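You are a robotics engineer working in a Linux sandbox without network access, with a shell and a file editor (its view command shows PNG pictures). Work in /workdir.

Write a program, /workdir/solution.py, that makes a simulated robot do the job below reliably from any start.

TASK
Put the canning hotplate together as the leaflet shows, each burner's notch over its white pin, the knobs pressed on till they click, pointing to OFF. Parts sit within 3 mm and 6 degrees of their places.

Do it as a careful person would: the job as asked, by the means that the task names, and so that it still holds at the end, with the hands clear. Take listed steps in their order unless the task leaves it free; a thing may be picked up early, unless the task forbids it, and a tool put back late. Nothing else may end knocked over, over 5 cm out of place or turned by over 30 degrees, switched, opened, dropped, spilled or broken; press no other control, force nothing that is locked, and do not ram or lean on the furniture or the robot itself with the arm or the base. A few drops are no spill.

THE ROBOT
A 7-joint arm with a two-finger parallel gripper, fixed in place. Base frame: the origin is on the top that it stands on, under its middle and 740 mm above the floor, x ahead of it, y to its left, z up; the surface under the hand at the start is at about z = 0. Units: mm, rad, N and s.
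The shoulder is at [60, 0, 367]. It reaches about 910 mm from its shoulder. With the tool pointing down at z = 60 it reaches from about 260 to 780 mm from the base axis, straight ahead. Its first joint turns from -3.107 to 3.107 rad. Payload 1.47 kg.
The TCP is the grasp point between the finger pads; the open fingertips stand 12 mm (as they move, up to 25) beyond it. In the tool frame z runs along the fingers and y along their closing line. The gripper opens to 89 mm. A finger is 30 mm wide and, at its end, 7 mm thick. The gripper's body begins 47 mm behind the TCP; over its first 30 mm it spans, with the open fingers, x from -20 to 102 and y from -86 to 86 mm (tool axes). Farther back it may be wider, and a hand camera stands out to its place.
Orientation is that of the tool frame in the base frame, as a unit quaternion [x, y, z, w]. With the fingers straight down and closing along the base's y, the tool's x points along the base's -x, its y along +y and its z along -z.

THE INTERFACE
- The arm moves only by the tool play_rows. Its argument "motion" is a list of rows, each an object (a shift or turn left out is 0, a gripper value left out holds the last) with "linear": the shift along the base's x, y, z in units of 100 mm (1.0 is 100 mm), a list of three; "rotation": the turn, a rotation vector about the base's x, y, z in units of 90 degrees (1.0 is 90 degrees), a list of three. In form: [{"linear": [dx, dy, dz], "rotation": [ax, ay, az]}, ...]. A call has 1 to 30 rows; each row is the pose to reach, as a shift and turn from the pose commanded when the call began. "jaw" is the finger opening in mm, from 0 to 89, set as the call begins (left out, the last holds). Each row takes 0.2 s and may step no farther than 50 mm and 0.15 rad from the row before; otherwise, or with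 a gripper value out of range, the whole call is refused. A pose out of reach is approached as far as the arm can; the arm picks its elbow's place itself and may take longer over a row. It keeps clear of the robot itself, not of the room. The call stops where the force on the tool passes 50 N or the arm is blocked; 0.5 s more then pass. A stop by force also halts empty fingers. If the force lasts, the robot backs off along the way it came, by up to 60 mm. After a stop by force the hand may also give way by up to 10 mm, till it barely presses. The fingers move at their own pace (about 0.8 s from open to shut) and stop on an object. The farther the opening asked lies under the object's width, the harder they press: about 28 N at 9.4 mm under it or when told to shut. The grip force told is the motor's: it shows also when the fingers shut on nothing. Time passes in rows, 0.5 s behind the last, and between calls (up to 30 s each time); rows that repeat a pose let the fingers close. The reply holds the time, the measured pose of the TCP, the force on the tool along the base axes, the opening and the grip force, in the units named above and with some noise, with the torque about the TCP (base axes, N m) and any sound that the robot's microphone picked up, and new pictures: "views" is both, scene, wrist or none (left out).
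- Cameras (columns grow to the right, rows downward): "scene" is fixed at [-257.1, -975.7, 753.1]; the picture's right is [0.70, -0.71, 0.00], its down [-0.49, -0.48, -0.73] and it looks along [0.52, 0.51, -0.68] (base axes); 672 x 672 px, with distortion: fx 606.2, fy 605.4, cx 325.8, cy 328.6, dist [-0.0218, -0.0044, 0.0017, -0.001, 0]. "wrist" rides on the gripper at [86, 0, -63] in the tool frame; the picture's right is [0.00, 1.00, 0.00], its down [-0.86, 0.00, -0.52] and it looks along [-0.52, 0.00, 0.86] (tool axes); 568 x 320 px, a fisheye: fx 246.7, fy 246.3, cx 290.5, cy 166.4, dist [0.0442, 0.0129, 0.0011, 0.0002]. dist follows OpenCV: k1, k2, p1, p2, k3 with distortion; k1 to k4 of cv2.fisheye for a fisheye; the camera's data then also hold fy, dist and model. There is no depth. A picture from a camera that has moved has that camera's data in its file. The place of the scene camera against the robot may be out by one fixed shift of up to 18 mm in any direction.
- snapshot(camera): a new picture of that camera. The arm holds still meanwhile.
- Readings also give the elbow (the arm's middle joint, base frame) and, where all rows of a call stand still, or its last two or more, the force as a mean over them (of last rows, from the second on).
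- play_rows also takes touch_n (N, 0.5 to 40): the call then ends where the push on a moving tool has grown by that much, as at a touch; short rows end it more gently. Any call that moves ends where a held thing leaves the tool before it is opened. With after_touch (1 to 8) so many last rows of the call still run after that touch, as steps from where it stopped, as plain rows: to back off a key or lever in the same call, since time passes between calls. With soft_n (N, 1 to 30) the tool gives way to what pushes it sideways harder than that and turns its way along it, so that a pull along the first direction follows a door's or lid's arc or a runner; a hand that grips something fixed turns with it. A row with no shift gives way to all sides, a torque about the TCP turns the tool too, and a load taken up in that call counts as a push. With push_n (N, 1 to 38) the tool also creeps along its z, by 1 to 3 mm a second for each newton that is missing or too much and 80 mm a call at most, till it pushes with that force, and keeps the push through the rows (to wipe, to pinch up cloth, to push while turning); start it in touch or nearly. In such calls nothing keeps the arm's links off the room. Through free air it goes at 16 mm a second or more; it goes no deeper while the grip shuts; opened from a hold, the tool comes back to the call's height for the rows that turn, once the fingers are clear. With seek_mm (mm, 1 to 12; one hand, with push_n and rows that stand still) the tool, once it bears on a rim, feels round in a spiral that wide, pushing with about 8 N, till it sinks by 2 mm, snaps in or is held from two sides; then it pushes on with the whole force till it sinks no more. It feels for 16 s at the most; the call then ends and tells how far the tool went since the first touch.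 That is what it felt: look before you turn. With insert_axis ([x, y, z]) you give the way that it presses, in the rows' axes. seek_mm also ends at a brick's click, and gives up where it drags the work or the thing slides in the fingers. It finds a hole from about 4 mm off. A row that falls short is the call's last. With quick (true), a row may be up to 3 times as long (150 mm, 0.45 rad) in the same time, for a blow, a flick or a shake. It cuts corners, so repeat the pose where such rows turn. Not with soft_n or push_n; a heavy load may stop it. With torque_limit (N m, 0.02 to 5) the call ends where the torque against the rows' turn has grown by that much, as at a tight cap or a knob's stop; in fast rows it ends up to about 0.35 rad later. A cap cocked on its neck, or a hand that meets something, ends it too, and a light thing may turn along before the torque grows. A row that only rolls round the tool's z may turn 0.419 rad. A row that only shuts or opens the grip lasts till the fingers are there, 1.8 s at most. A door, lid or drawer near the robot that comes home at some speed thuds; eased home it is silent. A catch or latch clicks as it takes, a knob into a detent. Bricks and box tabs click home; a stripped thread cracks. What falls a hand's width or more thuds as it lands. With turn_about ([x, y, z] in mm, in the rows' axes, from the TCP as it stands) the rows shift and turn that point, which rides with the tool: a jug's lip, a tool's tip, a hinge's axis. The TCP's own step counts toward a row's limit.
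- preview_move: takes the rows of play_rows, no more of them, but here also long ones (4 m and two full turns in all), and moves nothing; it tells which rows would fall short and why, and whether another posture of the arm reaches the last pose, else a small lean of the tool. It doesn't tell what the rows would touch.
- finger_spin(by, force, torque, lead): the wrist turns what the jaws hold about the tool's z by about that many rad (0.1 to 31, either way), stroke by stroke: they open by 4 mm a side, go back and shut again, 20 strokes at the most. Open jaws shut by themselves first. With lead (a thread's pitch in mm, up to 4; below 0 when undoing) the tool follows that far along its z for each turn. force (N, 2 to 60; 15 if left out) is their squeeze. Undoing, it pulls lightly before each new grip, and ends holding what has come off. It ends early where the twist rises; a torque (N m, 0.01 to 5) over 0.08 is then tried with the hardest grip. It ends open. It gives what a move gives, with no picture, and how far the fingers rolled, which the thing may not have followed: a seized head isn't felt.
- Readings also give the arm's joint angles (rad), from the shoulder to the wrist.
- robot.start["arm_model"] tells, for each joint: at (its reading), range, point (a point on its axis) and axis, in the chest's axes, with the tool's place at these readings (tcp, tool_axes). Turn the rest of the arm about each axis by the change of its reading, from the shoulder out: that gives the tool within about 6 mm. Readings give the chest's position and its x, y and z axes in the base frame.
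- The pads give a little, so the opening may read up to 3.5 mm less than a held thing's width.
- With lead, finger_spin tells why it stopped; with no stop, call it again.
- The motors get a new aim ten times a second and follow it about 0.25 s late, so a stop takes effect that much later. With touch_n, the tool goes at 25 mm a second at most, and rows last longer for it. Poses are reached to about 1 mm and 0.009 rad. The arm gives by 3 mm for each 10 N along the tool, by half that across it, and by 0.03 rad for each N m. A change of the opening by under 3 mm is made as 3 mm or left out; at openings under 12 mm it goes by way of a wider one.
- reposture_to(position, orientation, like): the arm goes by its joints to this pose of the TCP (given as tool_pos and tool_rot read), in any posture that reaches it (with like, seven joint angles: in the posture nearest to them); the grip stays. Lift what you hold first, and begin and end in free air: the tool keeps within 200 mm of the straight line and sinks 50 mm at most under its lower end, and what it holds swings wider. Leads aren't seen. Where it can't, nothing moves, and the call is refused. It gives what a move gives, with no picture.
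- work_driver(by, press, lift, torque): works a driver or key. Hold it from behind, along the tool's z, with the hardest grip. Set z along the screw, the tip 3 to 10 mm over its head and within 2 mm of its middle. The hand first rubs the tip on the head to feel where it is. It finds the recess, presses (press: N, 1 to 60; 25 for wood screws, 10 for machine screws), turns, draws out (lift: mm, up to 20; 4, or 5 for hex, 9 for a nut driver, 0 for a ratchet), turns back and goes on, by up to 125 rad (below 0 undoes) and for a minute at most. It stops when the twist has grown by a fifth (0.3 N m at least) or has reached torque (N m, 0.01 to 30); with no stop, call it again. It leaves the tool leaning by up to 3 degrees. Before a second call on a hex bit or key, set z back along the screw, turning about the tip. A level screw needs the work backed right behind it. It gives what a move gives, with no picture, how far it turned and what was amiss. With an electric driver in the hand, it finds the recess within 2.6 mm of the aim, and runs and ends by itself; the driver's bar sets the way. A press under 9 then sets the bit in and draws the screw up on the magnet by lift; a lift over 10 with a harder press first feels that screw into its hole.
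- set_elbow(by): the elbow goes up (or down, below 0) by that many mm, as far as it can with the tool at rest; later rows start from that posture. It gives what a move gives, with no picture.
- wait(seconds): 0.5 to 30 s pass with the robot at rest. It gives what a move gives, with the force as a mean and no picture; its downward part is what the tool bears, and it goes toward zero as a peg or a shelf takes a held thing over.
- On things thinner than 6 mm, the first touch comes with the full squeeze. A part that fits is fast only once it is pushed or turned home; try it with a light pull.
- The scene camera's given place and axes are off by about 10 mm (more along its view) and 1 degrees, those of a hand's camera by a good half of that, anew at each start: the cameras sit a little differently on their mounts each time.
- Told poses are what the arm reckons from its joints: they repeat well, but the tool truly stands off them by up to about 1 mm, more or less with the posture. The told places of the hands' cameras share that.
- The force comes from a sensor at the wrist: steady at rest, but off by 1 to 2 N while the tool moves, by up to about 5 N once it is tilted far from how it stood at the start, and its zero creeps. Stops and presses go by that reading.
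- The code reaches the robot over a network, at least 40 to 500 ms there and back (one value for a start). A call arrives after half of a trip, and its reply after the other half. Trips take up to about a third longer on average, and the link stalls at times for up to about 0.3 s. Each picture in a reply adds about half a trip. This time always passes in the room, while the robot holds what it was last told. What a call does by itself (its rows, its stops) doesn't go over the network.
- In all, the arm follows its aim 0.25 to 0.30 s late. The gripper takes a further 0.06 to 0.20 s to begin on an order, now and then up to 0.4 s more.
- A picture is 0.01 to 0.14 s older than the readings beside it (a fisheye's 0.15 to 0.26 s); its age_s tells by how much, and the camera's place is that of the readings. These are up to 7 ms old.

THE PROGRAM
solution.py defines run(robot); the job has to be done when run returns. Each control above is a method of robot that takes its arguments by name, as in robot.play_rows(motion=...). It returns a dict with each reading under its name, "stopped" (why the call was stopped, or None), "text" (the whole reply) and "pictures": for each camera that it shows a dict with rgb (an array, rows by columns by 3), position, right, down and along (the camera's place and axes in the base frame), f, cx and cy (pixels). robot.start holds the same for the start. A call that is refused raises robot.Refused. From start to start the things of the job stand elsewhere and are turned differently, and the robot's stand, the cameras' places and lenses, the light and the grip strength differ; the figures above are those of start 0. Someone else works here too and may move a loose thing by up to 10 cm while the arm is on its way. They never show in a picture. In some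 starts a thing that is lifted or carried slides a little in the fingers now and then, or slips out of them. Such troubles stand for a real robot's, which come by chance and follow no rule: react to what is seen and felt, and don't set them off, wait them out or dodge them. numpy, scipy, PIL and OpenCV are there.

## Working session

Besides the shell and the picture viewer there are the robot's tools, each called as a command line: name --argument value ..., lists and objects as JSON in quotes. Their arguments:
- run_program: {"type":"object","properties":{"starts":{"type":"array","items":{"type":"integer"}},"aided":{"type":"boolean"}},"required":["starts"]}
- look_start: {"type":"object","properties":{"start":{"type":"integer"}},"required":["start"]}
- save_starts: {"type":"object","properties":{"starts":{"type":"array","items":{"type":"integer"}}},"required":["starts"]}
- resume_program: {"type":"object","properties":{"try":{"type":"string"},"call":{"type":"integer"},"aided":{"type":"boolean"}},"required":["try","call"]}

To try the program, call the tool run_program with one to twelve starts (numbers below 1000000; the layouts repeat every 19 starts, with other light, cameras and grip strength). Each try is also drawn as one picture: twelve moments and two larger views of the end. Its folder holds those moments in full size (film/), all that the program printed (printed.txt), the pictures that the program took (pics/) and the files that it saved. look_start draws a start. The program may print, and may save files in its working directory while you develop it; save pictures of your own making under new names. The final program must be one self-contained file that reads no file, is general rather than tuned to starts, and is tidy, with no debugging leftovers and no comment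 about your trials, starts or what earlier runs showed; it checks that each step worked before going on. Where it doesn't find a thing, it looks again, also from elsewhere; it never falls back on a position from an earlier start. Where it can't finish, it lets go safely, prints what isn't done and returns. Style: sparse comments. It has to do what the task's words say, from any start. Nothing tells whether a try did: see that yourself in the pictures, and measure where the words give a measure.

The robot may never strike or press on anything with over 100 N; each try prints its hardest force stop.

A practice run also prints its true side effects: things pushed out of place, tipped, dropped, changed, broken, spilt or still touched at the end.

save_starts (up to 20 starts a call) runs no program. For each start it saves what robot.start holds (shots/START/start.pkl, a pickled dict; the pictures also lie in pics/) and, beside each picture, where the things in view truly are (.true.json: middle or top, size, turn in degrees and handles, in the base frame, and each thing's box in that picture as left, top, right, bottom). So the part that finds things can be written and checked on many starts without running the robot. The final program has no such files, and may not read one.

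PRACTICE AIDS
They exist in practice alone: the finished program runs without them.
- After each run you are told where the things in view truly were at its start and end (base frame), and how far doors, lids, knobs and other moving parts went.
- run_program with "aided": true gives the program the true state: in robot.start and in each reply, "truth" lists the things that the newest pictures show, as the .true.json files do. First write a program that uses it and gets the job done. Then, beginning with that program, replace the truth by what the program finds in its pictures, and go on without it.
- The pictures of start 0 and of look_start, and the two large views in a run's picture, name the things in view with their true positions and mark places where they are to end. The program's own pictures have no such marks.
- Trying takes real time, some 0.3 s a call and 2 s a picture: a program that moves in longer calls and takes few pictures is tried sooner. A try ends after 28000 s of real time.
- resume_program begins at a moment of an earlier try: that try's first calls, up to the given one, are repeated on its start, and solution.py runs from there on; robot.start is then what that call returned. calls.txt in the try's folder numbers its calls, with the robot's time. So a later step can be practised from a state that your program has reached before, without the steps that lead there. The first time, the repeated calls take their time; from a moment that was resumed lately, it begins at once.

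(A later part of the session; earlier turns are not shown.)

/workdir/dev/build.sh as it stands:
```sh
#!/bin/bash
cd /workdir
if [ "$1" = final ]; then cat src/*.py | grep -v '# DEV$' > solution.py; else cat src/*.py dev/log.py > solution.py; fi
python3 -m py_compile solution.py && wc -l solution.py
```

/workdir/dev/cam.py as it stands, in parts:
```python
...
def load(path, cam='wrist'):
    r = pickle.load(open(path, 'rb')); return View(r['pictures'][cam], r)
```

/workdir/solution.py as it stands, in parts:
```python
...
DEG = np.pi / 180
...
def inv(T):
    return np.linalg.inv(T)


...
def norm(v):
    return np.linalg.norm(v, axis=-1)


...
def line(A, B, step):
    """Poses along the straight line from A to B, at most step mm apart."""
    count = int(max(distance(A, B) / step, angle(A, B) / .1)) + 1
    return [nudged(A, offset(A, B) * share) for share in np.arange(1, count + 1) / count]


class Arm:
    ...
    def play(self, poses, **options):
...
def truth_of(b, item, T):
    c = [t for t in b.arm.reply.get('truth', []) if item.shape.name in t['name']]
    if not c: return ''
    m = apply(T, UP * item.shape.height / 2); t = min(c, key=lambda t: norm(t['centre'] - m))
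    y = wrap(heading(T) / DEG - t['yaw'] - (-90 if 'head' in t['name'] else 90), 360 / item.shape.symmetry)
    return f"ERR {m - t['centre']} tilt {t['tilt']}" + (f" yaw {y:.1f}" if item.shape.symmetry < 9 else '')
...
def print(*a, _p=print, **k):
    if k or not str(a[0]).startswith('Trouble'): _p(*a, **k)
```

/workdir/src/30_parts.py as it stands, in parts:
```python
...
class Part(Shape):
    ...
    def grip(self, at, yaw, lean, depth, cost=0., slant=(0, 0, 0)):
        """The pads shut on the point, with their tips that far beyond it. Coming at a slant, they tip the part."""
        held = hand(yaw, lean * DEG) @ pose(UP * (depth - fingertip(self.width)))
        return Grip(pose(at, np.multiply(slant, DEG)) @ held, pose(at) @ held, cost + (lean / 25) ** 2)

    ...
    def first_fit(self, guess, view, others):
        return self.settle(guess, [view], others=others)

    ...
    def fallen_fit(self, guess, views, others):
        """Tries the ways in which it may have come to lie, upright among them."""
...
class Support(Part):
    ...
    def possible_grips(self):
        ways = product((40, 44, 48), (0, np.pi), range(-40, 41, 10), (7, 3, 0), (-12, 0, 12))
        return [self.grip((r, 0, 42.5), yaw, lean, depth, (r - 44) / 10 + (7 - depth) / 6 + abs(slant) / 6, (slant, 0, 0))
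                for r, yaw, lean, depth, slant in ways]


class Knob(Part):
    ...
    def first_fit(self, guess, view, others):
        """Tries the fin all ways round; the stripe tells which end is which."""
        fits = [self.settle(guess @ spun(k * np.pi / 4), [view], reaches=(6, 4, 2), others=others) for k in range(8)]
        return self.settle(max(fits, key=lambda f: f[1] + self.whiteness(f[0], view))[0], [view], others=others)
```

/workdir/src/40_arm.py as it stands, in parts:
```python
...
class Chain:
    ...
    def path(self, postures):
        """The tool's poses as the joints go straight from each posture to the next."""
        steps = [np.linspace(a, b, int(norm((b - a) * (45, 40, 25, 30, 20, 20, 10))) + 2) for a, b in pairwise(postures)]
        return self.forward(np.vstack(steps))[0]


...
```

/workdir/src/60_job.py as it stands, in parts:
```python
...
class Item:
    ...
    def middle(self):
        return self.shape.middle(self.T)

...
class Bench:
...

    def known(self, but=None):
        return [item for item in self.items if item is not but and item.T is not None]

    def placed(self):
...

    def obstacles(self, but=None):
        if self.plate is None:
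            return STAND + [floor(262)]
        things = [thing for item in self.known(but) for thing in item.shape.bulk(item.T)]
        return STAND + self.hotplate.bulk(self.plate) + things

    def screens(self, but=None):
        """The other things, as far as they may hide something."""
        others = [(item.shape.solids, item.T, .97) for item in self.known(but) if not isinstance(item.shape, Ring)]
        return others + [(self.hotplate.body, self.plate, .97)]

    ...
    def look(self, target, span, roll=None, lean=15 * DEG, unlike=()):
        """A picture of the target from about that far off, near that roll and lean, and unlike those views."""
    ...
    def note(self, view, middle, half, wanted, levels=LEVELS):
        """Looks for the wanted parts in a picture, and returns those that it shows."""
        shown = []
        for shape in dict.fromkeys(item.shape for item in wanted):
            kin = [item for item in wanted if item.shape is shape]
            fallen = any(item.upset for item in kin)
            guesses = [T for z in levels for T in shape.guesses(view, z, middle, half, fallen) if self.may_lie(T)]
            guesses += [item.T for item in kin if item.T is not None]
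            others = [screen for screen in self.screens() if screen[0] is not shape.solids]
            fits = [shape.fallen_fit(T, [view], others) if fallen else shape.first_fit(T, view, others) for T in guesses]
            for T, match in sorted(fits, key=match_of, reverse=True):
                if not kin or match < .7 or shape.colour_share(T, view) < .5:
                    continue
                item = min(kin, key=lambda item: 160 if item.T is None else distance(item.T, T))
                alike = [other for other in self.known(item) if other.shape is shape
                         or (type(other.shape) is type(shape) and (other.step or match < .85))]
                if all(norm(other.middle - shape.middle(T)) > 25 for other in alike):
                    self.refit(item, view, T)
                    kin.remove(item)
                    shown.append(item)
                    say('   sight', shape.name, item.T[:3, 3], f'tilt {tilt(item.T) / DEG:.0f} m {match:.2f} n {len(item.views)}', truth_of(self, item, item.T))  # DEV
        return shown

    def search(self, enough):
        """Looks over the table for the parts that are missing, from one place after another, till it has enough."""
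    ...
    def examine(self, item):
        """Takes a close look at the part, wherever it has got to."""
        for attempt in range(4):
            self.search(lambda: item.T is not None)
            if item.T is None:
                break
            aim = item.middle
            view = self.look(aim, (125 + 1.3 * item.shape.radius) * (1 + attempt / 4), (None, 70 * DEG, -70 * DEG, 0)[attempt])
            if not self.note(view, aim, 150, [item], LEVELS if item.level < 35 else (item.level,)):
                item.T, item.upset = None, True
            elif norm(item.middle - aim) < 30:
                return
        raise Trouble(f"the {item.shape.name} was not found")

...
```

```bash
cd /workdir; sed -n 291,545p src/60_job.py; cat dev/log.py; cat dev/s.sh
```

```text
            arm.balked.append(goal)
            self.let_go()
            raise Trouble(f"the {item.shape.name} was not gripped")
        self.load, self.held, self.taken_at, item.T = item, held, goal, None
        self.check_hold(arm.glide(raised(arm.tool, 8 + item.shape.sag), 6))

    def take(self, item, seat):
        """Takes the part up and returns its seat, turned to suit the grip. One that lies badly is only set down anew."""
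        shape = item.shape
        plan = self.plan(item, seat) if tilt(item.T) < shape.steepest else None
        if plan is None:
            if item.upset and shape.rim_at:
                self.set_upright(item)
            item.upset = True
            raise Trouble(f"the {shape.name} lay so that it could not be fitted")
        turn, grip, seat = plan
        self.come_up(item.T @ turn @ grip.entry, shape.width)
        view, before = self.view(), item.T
        T, match = shape.settle(item.T, [view], (3, 3, 2, 2, 2, 3), others=self.screens(item))
        if match > .5:
            self.refit(item, view, T)
        say('take', shape.name, item.T[:3, 3], f'tilt {tilt(item.T) / DEG:.1f} m {match:.2f} n {len(item.views)} moved', offset(before, item.T) * [1, 1, 1, 57, 57, 57], truth_of(self, item, item.T))  # DEV
        if match <= .5 or angle(before, item.T) > 20 * DEG:
            raise Trouble(f"the {shape.name} has moved")
        if item.home is None:
            item.home = item.T[:3, 3]
        self.grasp(item, item.T @ turn @ grip.entry, grip.held)
        return seat

    def set_upright(self, item):
        goal, release, spot = self.plan_righting(item)
        self.come_up(goal, 2 * item.shape.radius)
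        self.grasp(item, goal, inv(item.T) @ goal)
        self.carry(raised(release, 25))
        self.arm.glide(release, 3, touch_n=4)
        say('release', offset(release, self.arm.tool), self.arm.reply['ft_force'], truth_of(self, item, self.arm.tool @ inv(self.held)))  # DEV
        item.T, item.views, item.last_seen = spot, [], spot[:3, 3]
        self.let_go()

    def let_go(self):
        self.load = None
        self.arm.hold(jaw=float(min(89, max(self.arm.width, self.width) + 12)))
        self.arm.glide(self.arm.tool @ pose(-UP * STANDOFF), 12)

    def check_hold(self, stopped=None):
        item = self.load
        item.last_seen = (self.arm.tool @ inv(self.held))[:3, 3] * (1, 1, 0) + UP * 30
        if not self.holds():
            raise Trouble(f"the {item.shape.name} slipped out of the fingers")
        if stopped:
            raise Trouble(f"the {item.shape.name} could not be carried ({stopped})")

    def carry(self, tool):
        """Takes the load to that pose of the tool, with room under it in case it sags."""
        arm, shape = self.arm, self.load.shape
        points = apply(inv(self.held), np.vstack([shape.points, shape.points - UP * shape.sag]))
        points = np.vstack([hand_points(round(self.width)), points])
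        self.check_hold(arm.go(tool, points, self.obstacles()))

    def in_hand(self, view):
        """The load's pose. It is taken to have slid only where that fits the picture clearly better."""
        shape, T = self.load.shape, view.tool @ inv(self.held)
        pads = view.tool @ pose(UP * (fingertip(shape.width) - 6))
        still, match = shape.settle(T, [view], (1, .5, 1, 1, 1, 1), anchor=pads, reaches=(3, 2, 2))
        if match > .85:
            return still, match
        slides = [pads @ pose(UP * slip, (0, swing * DEG, 0)) @ inv(pads) @ T
                  for slip, swing in product((0, 6), (0, -9, 9, -18, 18, -28, 28, -40, 40))]
        slid, best = max((shape.settle(T, [view], (4, 1, 4, 3, 5, 3), anchor=pads, reaches=(12, 8, 5, 3, 2, 2))
                          for T in slides), key=lambda fit: fit[1] - angle(fit[0], T) / 5)
        say('   wide', f'{match:.2f} {best:.2f}', offset(T, slid) * [1, 1, 1, 57, 57, 57])  # DEV
        return (slid, best) if best > max(match + .1, .74) else (still, match)

    def line_up(self, seat):
        """Brings the load right over its seat, seeing both in one picture. Returns the seat as seen."""
        arm, item, shape, local = self.arm, self.load, self.load.shape, inv(self.plate) @ seat
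        for _ in range(5):
            view = self.view()
            self.check_hold()
            T, match = self.in_hand(view)
            say('hand', f'm {match:.2f}', offset(inv(self.held), inv(view.tool) @ T) * [1, 1, 1, 57, 57, 57], arm.reply['ft_force'], truth_of(self, item, T))  # DEV
            self.held, seat = inv(T) @ view.tool, self.plate_in(view, [(shape.solids, T, 9.)]) @ local
            if match < .33 or self.ease(np.array([seat @ self.held]), self.width, self.obstacles())[1][0] < .5:
                raise Trouble(f"the {shape.name} has slid too far in the fingers")
            hover = raised(seat, shape.drop + HOVER)
            error = offset(hover, T)
            if norm(error[:2]) < 3 and -5 < error[2] < 14 and norm(error[3:]) < 4 * DEG:
                return seat
            self.check_hold(arm.glide(hover @ self.held, 10))
        raise Trouble(f"the {shape.name} could not be lined up")

    def gap(self, seat):
        return (self.arm.tool @ inv(self.held) - seat)[2, 3]

    def touch_down(self, seat):
        """Lets the load down, slowly for the last part, till it touches."""
        arm, height = self.arm, self.load.shape.drop + 4
        above, below = raised(seat, height) @ self.held, raised(seat, -4) @ self.held
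        rows = line(arm.tool, above, 6) + [above]
        stopped = arm.play(rows + line(above, below, max(1, (height + 4) / (29 - len(rows)))), touch_n=2.5)
        say('down', f'gap {self.gap(seat):.1f}', offset(seat, arm.tool @ inv(self.held)) * [1, 1, 1, 57, 57, 57], (stopped or '')[:60], arm.reply['ft_force'], arm.reply['wrist_torque'])  # DEV
        self.check_hold()

    def press(self, target, idle):
        """Brings the downward push to the target in steps, or up to a click. It gives way sideways, down a chamfer."""
        arm, clicks = self.arm, self.arm.clicks
        for _ in range(14 + target // 3):
            *sideways, push = arm.reply["ft_force"] - idle
            if arm.clicks > clicks or (abs(target - push) < 1 + target / 24 and norm(sideways) < 1 + target / 10):
                break
            arm.play([pose((*np.multiply(sideways, .18), max(-2.2, (push - target) / 4))) @ arm.tool] * 2)
            say('   press', arm.reply['ft_force'] - idle, arm.tool[:3, 3], arm.reply['stopped'])  # DEV

    def lower(self, seat):
        """Lets the load down onto its seat, and tells whether it went home."""
        arm, shape, clicks, idle = self.arm, self.load.shape, self.arm.clicks, np.array(self.arm.reply["ft_force"])
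        self.touch_down(seat)
        if self.gap(seat) > shape.drop + 3:
            return False
        if isinstance(shape, Knob):
            arm.hold(10, push_n=37, seek_mm=3, insert_axis=[0, 0, -1])
            say('press', f'gap {self.gap(seat):.1f}', extra(arm.reply))  # DEV
            if arm.clicks == clicks and self.gap(seat) < 3:
                self.press(48, idle)
                self.press(0, idle)
            return arm.clicks > clicks
        if self.gap(seat) >= 2.5:
            self.press(6, idle)
            say('eased', f'gap {self.gap(seat):.1f}')  # DEV
        if self.gap(seat) >= 2.5 and not isinstance(shape, Head):
            arm.hold(5, push_n=8, seek_mm=3, insert_axis=[0, 0, -1])
            say('seek', f'gap {self.gap(seat):.1f}', extra(arm.reply))  # DEV
        return self.gap(seat) < 2.5

    def put_back(self):
        """Sets the load down where it was taken or, failing that, right under the hand."""
        arm, item, shape = self.arm, self.load, self.load.shape
        with suppress(Trouble):
            self.check_hold(arm.glide(raised(arm.tool, 15), 8))
            self.carry(raised(self.taken_at, 12 + shape.sag))
        for _ in range(4):
            if not self.holds() or arm.glide(raised(arm.tool, -70), 3, touch_n=8):
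                break
        item.last_seen = (arm.tool @ inv(self.held))[:3, 3]

    def sits(self, item, seat, view):
        """Whether the part is on its seat, by this view and, if need be, by others."""
        shape, views = item.shape, [view]
        for roll in (70 * DEG, -70 * DEG, None):
            seat_seen = self.plate_in(views[-1]) @ inv(self.plate) @ seat
            T, match = shape.settle(seat_seen, views[-2:], (2, 2, 1.5, 2, 2, 3), others=self.screens(item))
            error = offset(seat_seen, T)
            say('sits', shape.name, f'm {match:.2f}', error * [1, 1, 1, 57, 57, 57], truth_of(self, item, T))  # DEV
            if match > .55 and norm(error[:3]) < 2.7 and norm(error[3:]) < 5.5 * DEG:
                return True
            if roll is not None:
                views.append(self.look(seat[:3, 3], 140 + 1.3 * shape.radius, roll, 0))
        return False

    def install(self, step):
        shape, seat = step.shape, self.plate @ step.place
        loose = [item for item in self.items if item.shape is shape and not item.step]
        item = min(loose, key=lambda item: np.inf if item.last_seen is None else norm(item.last_seen - seat[:3, 3]))
        self.examine(item)
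        if item.upset:
            self.study(item)
        in_place = distance(item.T, seat) < 4 and tilt(item.T) < 10 * DEG and not isinstance(shape, Knob)
        if in_place and self.sits(item, seat, item.views[-1]):
            item.step = step
            return
        seat = self.take(item, seat)
        self.carry(raised(seat, shape.drop + HOVER + shape.sag) @ self.held)
        for _ in range(3):
            seat = self.line_up(seat)
            if self.lower(seat):
                break
            self.check_hold(self.arm.glide(raised(seat, shape.drop + HOVER) @ self.held, 6))
        else:
            raise Trouble(f"the {shape.name} would not go home")
        item.T, item.views, item.last_seen = seat, [], seat[:3, 3]
        self.let_go()
        if not self.sits(item, seat, self.view()):
            raise Trouble(f"the {shape.name} does not sit right")
        item.step = step

    def review(self):
        """Looks again at the topmost part of each stack; one that is off its seat counts as loose again."""
        for item in reversed(self.placed()):
            seat = self.plate @ item.step.place
            stack = [other for other in self.placed() if norm((other.step.place - item.step.place)[:2, 3]) < 1]
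            covered = any(other.upset and not other.step and norm((other.last_seen - seat[:3, 3])[:2]) < 75
                          for other in self.items)
            if item is not stack[-1] or covered:
                continue
            if not self.sits(item, seat, self.look(seat[:3, 3], 140 + 1.3 * item.shape.radius)):
                say('REVIEW FAILED', item.shape.name)  # DEV
                item.step = None

    def free_hand(self):
        if self.load is not None:
            if self.holds():
                self.put_back()
            self.let_go()

    def left_of(self, steps):
        return [step for step in steps if not any(item.step is step for item in self.items)]

    def assemble(self, steps):
        """Works through the steps. After a mishap with a part, and at the end, it goes over what is in place."""
        lost, unsure, failures = True, False, 0
        for _ in range(60):
            try:
                self.free_hand()
                if lost:
                    self.find_plate()
                    lost = False
                    self.search(lambda: len(self.known()) == len(steps))
                if unsure:
                    self.review()
                    unsure = False
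                if not self.left_of(steps):
                    return
                self.install(self.left_of(steps)[0])
                unsure, failures = not self.left_of(steps), 0
            except Trouble as trouble:
                print(f"Trouble: {trouble}")
                say('TROUBLE', trouble)  # DEV
                lost |= isinstance(trouble, PlateMoved)
                unsure |= self.load is not None
                failures += 1
                if failures == 8:
                    return


def leaflet_steps():
    ring, support, knob, seats = Ring(), Support(), Knob(), Hotplate.seats
    layers = [((ring, ring), seats, 0, 0),
              ((Head("large", 28), Head("small", 22)), seats, 2, np.pi),
              ((Cap("large", 29), Cap("small", 23)), seats, 18, 0),
              ((support, support), seats, 0, 0),
              ((knob, knob), Hotplate.stems, 2, 0)]
    return [Step(shape, side, upright(x, y, height, yaw)) for shapes, places, height, yaw in layers
            for shape, side, (x, y, _) in zip(shapes, ("left", "right"), places)]


def run(robot):
    steps = leaflet_steps()
    fitter = Fitter(Arm(robot), [step.shape for step in steps])
    fitter.assemble(steps)
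    fitter.free_hand()
    with suppress(Trouble):
        if fitter.plate is not None:
            fitter.look(fitter.plate[:3, 3], 300, 0, 24 * DEG)
    for step in fitter.left_of(steps):
        print(f"Not done: the {step.shape.name} on the {step.side}")


# ---- dev logging
import pickle as _pk, time as _tm, traceback as _tb
class Tap:
    def __init__(s, r): s._r = r; s.log = [s._lite('start', {}, r.start)]; s.start = r.start; s.Refused = r.Refused
    def _lite(s, name, kw, r):
        d = {k: v for k, v in r.items() if k != 'pictures'}
        d['pictures'] = {c: {k: (cv2.imencode('.png', v)[1] if k == 'rgb' else v) for k, v in p.items()} for c, p in (r.get('pictures') or {}).items() if c == 'wrist'}
        d['call'] = name; d['kw'] = kw; return d
    def __getattr__(s, name):
        def f(**kw):
            
            if len(s.log) > 1800: raise Watchdog()
            r = getattr(s._r, name)(**kw); s.log.append(s._lite(name, kw, r)); return r
        return f
TAP = None
def say(*a):
    print(f"[{len(TAP.log) - 1} t{TAP.log[-1].get('t', 0):.0f}]", *a, file=LOG, flush=True)
def extra(r):
    std = ('t','tool_pos','tool_rot','ft_force','wrist_torque','width','grasp_force','joint angles','elbow','chest position','chest axes',"joints allow a turn about the tool's z of",'truth')
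    return [l[:200] for l in r['text'].split('\n') if l.split(':')[0] not in std]
def truth_of(b, item, T):
    c = [t for t in b.arm.reply.get('truth', []) if item.shape.name in t['name']]
    if not c: return ''
    m = apply(T, UP * item.shape.height / 2); t = min(c, key=lambda t: norm(t['centre'] - m))
    y = wrap(heading(T) / DEG - t['yaw'] - (-90 if 'head' in t['name'] else 90), 360 / item.shape.symmetry)
    return f"ERR {m - t['centre']} tilt {t['tilt']}" + (f" yaw {y:.1f}" if item.shape.symmetry < 9 else '')
class Watchdog(BaseException): pass
def _bark(*a): raise Watchdog()
_run = run
def run(robot):
    global TAP, LOG
    LOG = open('say.txt', 'w')
    np.set_printoptions(precision=1, suppress=True, linewidth=200)
    TAP = Tap(robot); t = _tm.time(); c = _tm.process_time()
    import signal
    try: signal.signal(signal.SIGVTALRM, _bark); signal.setitimer(signal.ITIMER_VIRTUAL, 1800)
    except Exception as e: print('no watchdog', e)
    try: _run(TAP)
    except (Exception, Watchdog): print(_tb.format_exc())
    finally:
        _pk.dump(TAP.log, open('log.pkl', 'wb')); print('calls', len(TAP.log), 'real', round(_tm.time() - t), 'cpu', round(_tm.process_time() - c), 'sim', TAP.log[-1].get('t'))
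#!/bin/bash
# compact view of say.txt
grep -vE 'sight|   plate' /workdir/runs/$1/say.txt | sed -E "s/stopped in row ([0-9]+): the force on the tool changed by as much/touch\1/; s/; the commanded pose is now the measured one//; s/it sank and bears again, or is held from two sides/sank/; s/the tool went since the first touch/went/; s/  +/ /g; s/\[ /[/g; s/ \]/]/g" | cut -c1-${2:-230}
```

```bash
cd /workdir; grep -nE "head" runs/034_start81/say.txt | cut -c1-200 | head -60; cat dev/lib.py
```

```text
3:[19 t32]    sight large burner head [ 285.8 -580.5    8. ] tilt 0 m 0.96 n 1 ERR [ 0.8 -0.5 -0. ] tilt 0 yaw 1.6
9:[22 t41]    sight small burner head [287.4 -29.2   0.3] tilt 1 m 0.96 n 1 ERR [-0.4  0.7 -7.7] tilt 0 yaw -15.7
37:[61 t118]    sight large burner head [ 286.1 -580.5    7.3] tilt 2 m 0.96 n 2 ERR [ 0.7 -0.5 -0.7] tilt 0 yaw 1.3
38:[61 t118] plan large burner head cost 1.1 = 0.5 + 0.0 + 0.6 rolls 35 47 lean 0
39:[64 t124] take large burner head [ 285.1 -580.7    8.1] tilt 0.8 m 0.88 n 3 moved [ 0.7  0.7  0.9  2.  -2.3 -0.4] ERR [ 0.3 -0.6  0.1] tilt 0 yaw 0.9
41:[71 t136] DROP large burner head [ 320.5 -351.   111.8] [([318.0, -344.0, 71.0], 13)]
42:[71 t136] TROUBLE the large burner head slipped out of the fingers
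45:[77 t146]       votes large burner head 65 [-0.27]
46:[77 t146]       votes large burner head 101 [0.44]
47:[77 t146]       votes large burner head 70 [-0.15]
48:[77 t146]       votes large burner head 73 [-0.45]
49:[77 t146]       votes large burner head 25 [0.74]
50:[77 t146]       votes large burner head 176 [-1.13]
51:[77 t146]    sight large burner head [276.8 -15.7  13.7] tilt 68 m 1.00 n 1 ERR [-32.5 323.  -53.2] tilt 13 yaw 142.9
52:[80 t153]       votes large burner head 83 []
53:[80 t153]       votes large burner head 49 []
54:[80 t153]       votes large burner head 90 []
55:[80 t153]       votes large burner head 46 []
56:[80 t153]       votes large burner head 97 []
57:[82 t157]       votes large burner head 108 []
58:[82 t157]       votes large burner head 16 [-1.13]
59:[82 t157]       votes large burner head 47 []
60:[82 t157]       votes large burner head 121 []
61:[82 t157]       votes large burner head 62 [-0.93]
62:[82 t157]       votes large burner head 24 [0.31]
63:[85 t166]       votes large burner head 37 [-0.4]
64:[85 t166]       votes large burner head 32 [-0.66]
65:[85 t166]       votes large burner head 41 [-0.69]
66:[85 t166]       votes large burner head 73 [-0.38]
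67:[88 t172]       votes large burner head 104 []
68:[88 t172]       votes large burner head 107 [0.89]
69:[88 t172]       votes large burner head 92 []
70:[88 t172]       votes large burner head 61 [-0.78]
71:[88 t172]       votes large burner head 106 []
72:[88 t172]       votes large burner head 22 []
73:[90 t178]       votes large burner head 53 [-0.3]
74:[90 t178]       votes large burner head 79 [-0.16]
75:[90 t178]       votes large burner head 120 [0.29]
76:[90 t178]       votes large burner head 23 [0.52]
77:[90 t178]       votes large burner head 36 [0.35]
78:[90 t178]    sight large burner head [275.  -36.9  41.6] tilt 121 m 0.94 n 1 ERR [-34.  309.7 -35.1] tilt 13 yaw -171.1
79:[93 t187]       votes large burner head 108 []
80:[93 t187]       votes large burner head 111 []
81:[93 t187]       votes large burner head 77 []
82:[93 t187]       votes large burner head 37 [-0.34]
83:[93 t187]       votes large burner head 91 []
84:[93 t187]       votes large burner head 130 [-0.22]
85:[95 t195]       votes large burner head 48 [-0.24]
86:[95 t195]       votes large burner head 52 [-0.87]
87:[95 t195]       votes large burner head 87 []
88:[95 t195]       votes large burner head 69 [-1.13]
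89:[95 t195]       votes large burner head 51 [-0.08]
90:[95 t195]       votes large burner head 88 []
91:[99 t204]       votes large burner head 71 [-0.53]
92:[99 t204]       votes large burner head 39 [-0.42]
93:[99 t204]       votes large burner head 39 []
94:[99 t204]       votes large burner head 74 [-0.36]
95:[99 t204]       votes large burner head 29 [-0.48]
96:[99 t204]       votes large burner head 73 [-0.37]
97:[102 t211]       votes large burner head 41 [-0.45]
import glob, pickle, sys, numpy as np, cv2
def source(upto='99'):
    return ''.join(open(f).read() for f in sorted(glob.glob('/workdir/src/*.py')) if f.split('/')[-1][:2] <= upto)
exec(compile(source(), 'all', 'exec'))
np.set_printoptions(precision=2, suppress=True, linewidth=200)
M17 = pose([1.53,3.4,-.52], np.radians([.59,-.37,-.07]))
def rd(path): return pickle.load(open('/workdir/runs/'+path+'.pkl','rb'))
def overlay(view, shape, T, size=480, half=None, reach=2, others=(), gamma=.8, label=''):
    f = find_edges(view, shape, T, reach, others)
    allp = view.project(apply(T, shape.edges(apply(inv(T), view.eye))[0]))
    allp = allp[view.framed(allp,0)] if view.framed(allp,0).any() else np.array([[284,160.]])
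    c = (allp.min(0)+allp.max(0))/2; half = half or (allp.max(0)-allp.min(0)).max()/2+12
    k = size/(2*half); A = np.array([[k,0,size/2-k*c[0]],[0,k,size/2-k*c[1]]])
    im = cv2.warpAffine(view.image, A, (size,size), flags=cv2.INTER_CUBIC)
    im = np.ascontiguousarray((255*(np.clip(im,0,255)/255)**gamma).astype(np.uint8)[:,:,::-1])
    if len(f[0]):
        px = view.project(apply(T,f[0])); r = misfit(view,T,f)
        for p,n,e,s in zip(px,f[1],r,f[3]):
            q = (A@np.r_[p,1]*16).astype(int)
            cv2.circle(im,tuple(map(int,q)),20,(0,255,0) if abs(e)<1.2 and s>.3 else (0,0,255),-1,cv2.LINE_AA,4)
    cv2.putText(im,label,(4,16),0,.5,(255,0,255),2)
    return im
def grid(ims,cols,out='/workdir/dev/a.png'):
    ims=list(ims)
    while len(ims)%cols: ims.append(np.zeros_like(ims[0]))
    cv2.imwrite(out,np.vstack([np.hstack(ims[i:i+cols]) for i in range(0,len(ims),cols)]))
def loadlog(run):
    d=sorted(glob.glob(f'/workdir/runs/{int(run):03d}_*'))[0]; L=pickle.load(open(d+'/log.pkl','rb'))
    for r in L:
        for p in r['pictures'].values(): p['rgb']=cv2.imdecode(p['rgb'],1)
    return d,L
def loadrun(name):
    d='/workdir/runs/'+name; L=pickle.load(open(d+'/log.pkl','rb'))
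    for r in L:
        for p in r['pictures'].values(): p['rgb']=cv2.imdecode(p['rgb'],1)
    return L
def pics(L): return [(i,r) for i,r in enumerate(L) if 'wrist' in r['pictures']]
def tag(im,s):
    im=np.ascontiguousarray(im[:,:,::-1].astype(np.uint8)); cv2.putText(im,s,(40,16),0,.5,(255,0,255),2); return im
import os
SH={'drip ring':Ring(),'large burner head':Head('large',28),'small burner head':Head('small',22),'large burner cap':Cap('large',29),'small burner cap':Cap('small',23),'pan support':Support(),'canning hotplate knob':Knob()}
def survey_sets():
    H=Hotplate()
    for n in sorted(os.listdir('/workdir/runs')):
        if n[:3] not in ('009','010') or n in ('010_start8','010_start22'): continue
        L=loadrun(n); P=pics(L); plate,mount=pickle.load(open(f'/workdir/runs/{n}/cal.pkl','rb'))
        yield n,plate,[View(r,mount) for i,r in P[-(2 if n[:3]=='009' else 4):]],[t for t in L[0]['truth'] if t['name'] in SH]
def calof(name):
    f=f'/workdir/runs/{name}/cal2.pkl'
    if not os.path.exists(f):
        P=pics(loadrun(name)); H=Hotplate()
        k=[i for i in range(1,8) if find_hotplate(View(P[i][1],np.eye(4)),H) is not None][0]
        pickle.dump(calibrate(H,find_hotplate(View(P[k][1],np.eye(4)),H),[View(r,np.eye(4)) for i,r in P[k+1:k+7]])[:2],open(f,'wb'))
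    return pickle.load(open(f,'rb'))
def true_T(r,shape,near):
    t=min([t for t in r['truth'] if shape.name in t['name']],key=lambda t:norm(np.array(t['centre'])-near))
    return upright(*t['centre'][:2],t['centre'][2]-shape.height/2,(t['yaw']+(-90 if 'head' in t['name'] else 90))*DEG),t
```

```bash
cd /workdir; rm -rf dev/src_v4; cp -r src dev/src_v4
python3 - <<'E'
import re
def sub(f,a,b,n=1):
    s=open(f).read(); assert s.count(a)==n,(f,a,s.count(a)); open(f,'w').write(s.replace(a,b))
J='src/60_job.py'; P='src/30_parts.py'; A='src/40_arm.py'
sub(J,'''    def known(self, but=None):
        return [item for item in self.items if item is not but and item.T is not None]
''','''    def known(self, *but):
        return [item for item in self.items if item not in but and item.T is not None]
''')
sub(J,'''    def obstacles(self, but=None):''','''    def obstacles(self, *but):''')
sub(J,'''for item in self.known(but) for thing''','''for item in self.known(*but) for thing''')
sub(J,'''    def screens(self, but=None):''','''    def screens(self, *but):''')
sub(J,'''for item in self.known(but) if not isinstance''','''for item in self.known(*but) if not isinstance''')
sub(J,'''            others = [screen for screen in self.screens() if screen[0] is not shape.solids]
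            fits = [shape.fallen_fit(T, [view], others) if fallen else shape.first_fit(T, view, others) for T in guesses]
''','''            family = [item for item in self.items if type(item.shape) is type(shape)]
            others = self.screens(*family)
            fits = [shape.fallen_fit(T, [view], others) if fallen else shape.first_fit(T, view, others)
                    for T in guesses]
''')
sub(J,'''                alike = [other for other in self.known(item) if other.shape is shape
                         or (type(other.shape) is type(shape) and (other.step or match < .85))]
                if all(norm(other.middle - shape.middle(T)) > 25 for other in alike):
''','''                alike = [other for other in self.known(item) if other in family
                         and (other.shape is shape or other.step or fallen or match < .85)]
                if all(norm((other.middle - shape.middle(T))[:2]) > 25 for other in alike):
''')
sub(J,'''        for attempt in range(4):
            self.search(lambda: item.T is not None)
            if item.T is None:
                break
            aim = item.middle
            view = self.look(aim, (125 + 1.3 * item.shape.radius) * (1 + attempt / 4), (None, 70 * DEG, -70 * DEG, 0)[attempt])
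''','''        for attempt, roll in enumerate((None, 70 * DEG, -70 * DEG, 0)):
            self.search(lambda: item.T is not None)
            if item.T is None:
                break
            aim = item.middle
            view = self.look(aim, (125 + 1.3 * item.shape.radius) * (1 + attempt / 4), roll)
''')
sub(P,'''        return [self.grip((r, 0, 42.5), yaw, lean, depth, (r - 44) / 10 + (7 - depth) / 6 + abs(slant) / 6, (slant, 0, 0))
                for r, yaw, lean, depth, slant in ways]
''','''        return [self.grip((r, 0, 42.5), yaw, lean, depth, (r - 44) / 10 + (7 - depth) / 6 + abs(slant) / 2,
                          (slant, 0, 0)) for r, yaw, lean, depth, slant in ways]
''')
sub(A,'''        steps = [np.linspace(a, b, int(norm((b - a) * (45, 40, 25, 30, 20, 20, 10))) + 2) for a, b in pairwise(postures)]
''','''        per_rad = (45, 40, 25, 30, 20, 20, 10)
        steps = [np.linspace(a, b, int(norm((b - a) * per_rad)) + 2) for a, b in pairwise(postures)]
''')
E
dev/build.sh final; awk 'length>120{print FILENAME": "FNR": "length}' solution.py
python3 - <<'E'
import ast,collections,re
src=open('/workdir/solution.py').read(); t=ast.parse(src)
names=collections.Counter(re.findall(r'[A-Za-z_]\w*',src))
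for n in ast.walk(t):
    if isinstance(n,(ast.FunctionDef,ast.ClassDef)) and names[n.name]<2: print('unused def',n.name)
    if isinstance(n,(ast.Import,ast.ImportFrom)):
        for a in n.names:
            if names[a.asname or a.name]<2: print('unused import',a.name)
for f in ast.walk(t):
    if isinstance(f,ast.FunctionDef):
        st={n.id for n in ast.walk(f) if isinstance(n,ast.Name) and isinstance(n.ctx,ast.Store)}
        ld={n.id for n in ast.walk(f) if isinstance(n,ast.Name) and isinstance(n.ctx,ast.Load)}
        if st-ld-{'_'}: print(f.name,'unused locals',st-ld-{'_'})
        ar={a.arg for a in f.args.args}-ld-{'self'}
        if ar: print(f.name,'unused args',ar)
E
```

```text
1509 solution.py
solution.py: 1274: 121
unused def run
marks unused args {'eye'}
likeness unused args {'seen'}
way_up unused args {'views'}
likeness unused args {'seen'}
line_up unused locals {'item'}
touch_down unused locals {'stopped'}
```

```bash
cd /workdir; sed -n 1274p solution.py
python3 - <<'E'
def sub(f,a,b,n=1):
    s=open(f).read(); assert s.count(a)==n,(f,a,s.count(a)); open(f,'w').write(s.replace(a,b))
J='src/60_job.py'
sub(J,'''        arm, item, shape, local = self.arm, self.load, self.load.shape, inv(self.plate) @ seat''','''        arm, shape, local = self.arm, self.load.shape, inv(self.plate) @ seat''')
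sub(J,'''arm.reply['ft_force'], truth_of(self, item, T))  # DEV
            self.held''','''arm.reply['ft_force'], truth_of(self, self.load, T))  # DEV
            self.held''')
sub(J,'''        stopped = arm.play(rows + line(above''','''        arm.play(rows + line(above''')
sub(J,'''(stopped or '')[:60], arm.reply['ft_force'], arm.reply['wrist_torque'])''','''(arm.reply['stopped'] or '')[:60], arm.reply['ft_force'], arm.reply['wrist_torque'])''')
sub(J,'''"""Takes the part up and returns its seat, turned to suit the grip. One that lies badly is only set down anew."""''','''"""Takes the part up and returns its seat, turned to suit the grip. One that lies badly is only righted."""''')
E
dev/build.sh final; awk 'length>120{print FILENAME": "FNR": "length}' solution.py; grep -n "say\|truth" solution.py; dev/build.sh
```

```text
        """Takes the part up and returns its seat, turned to suit the grip. One that lies badly is only set down anew."""
1509 solution.py
1578 solution.py
```

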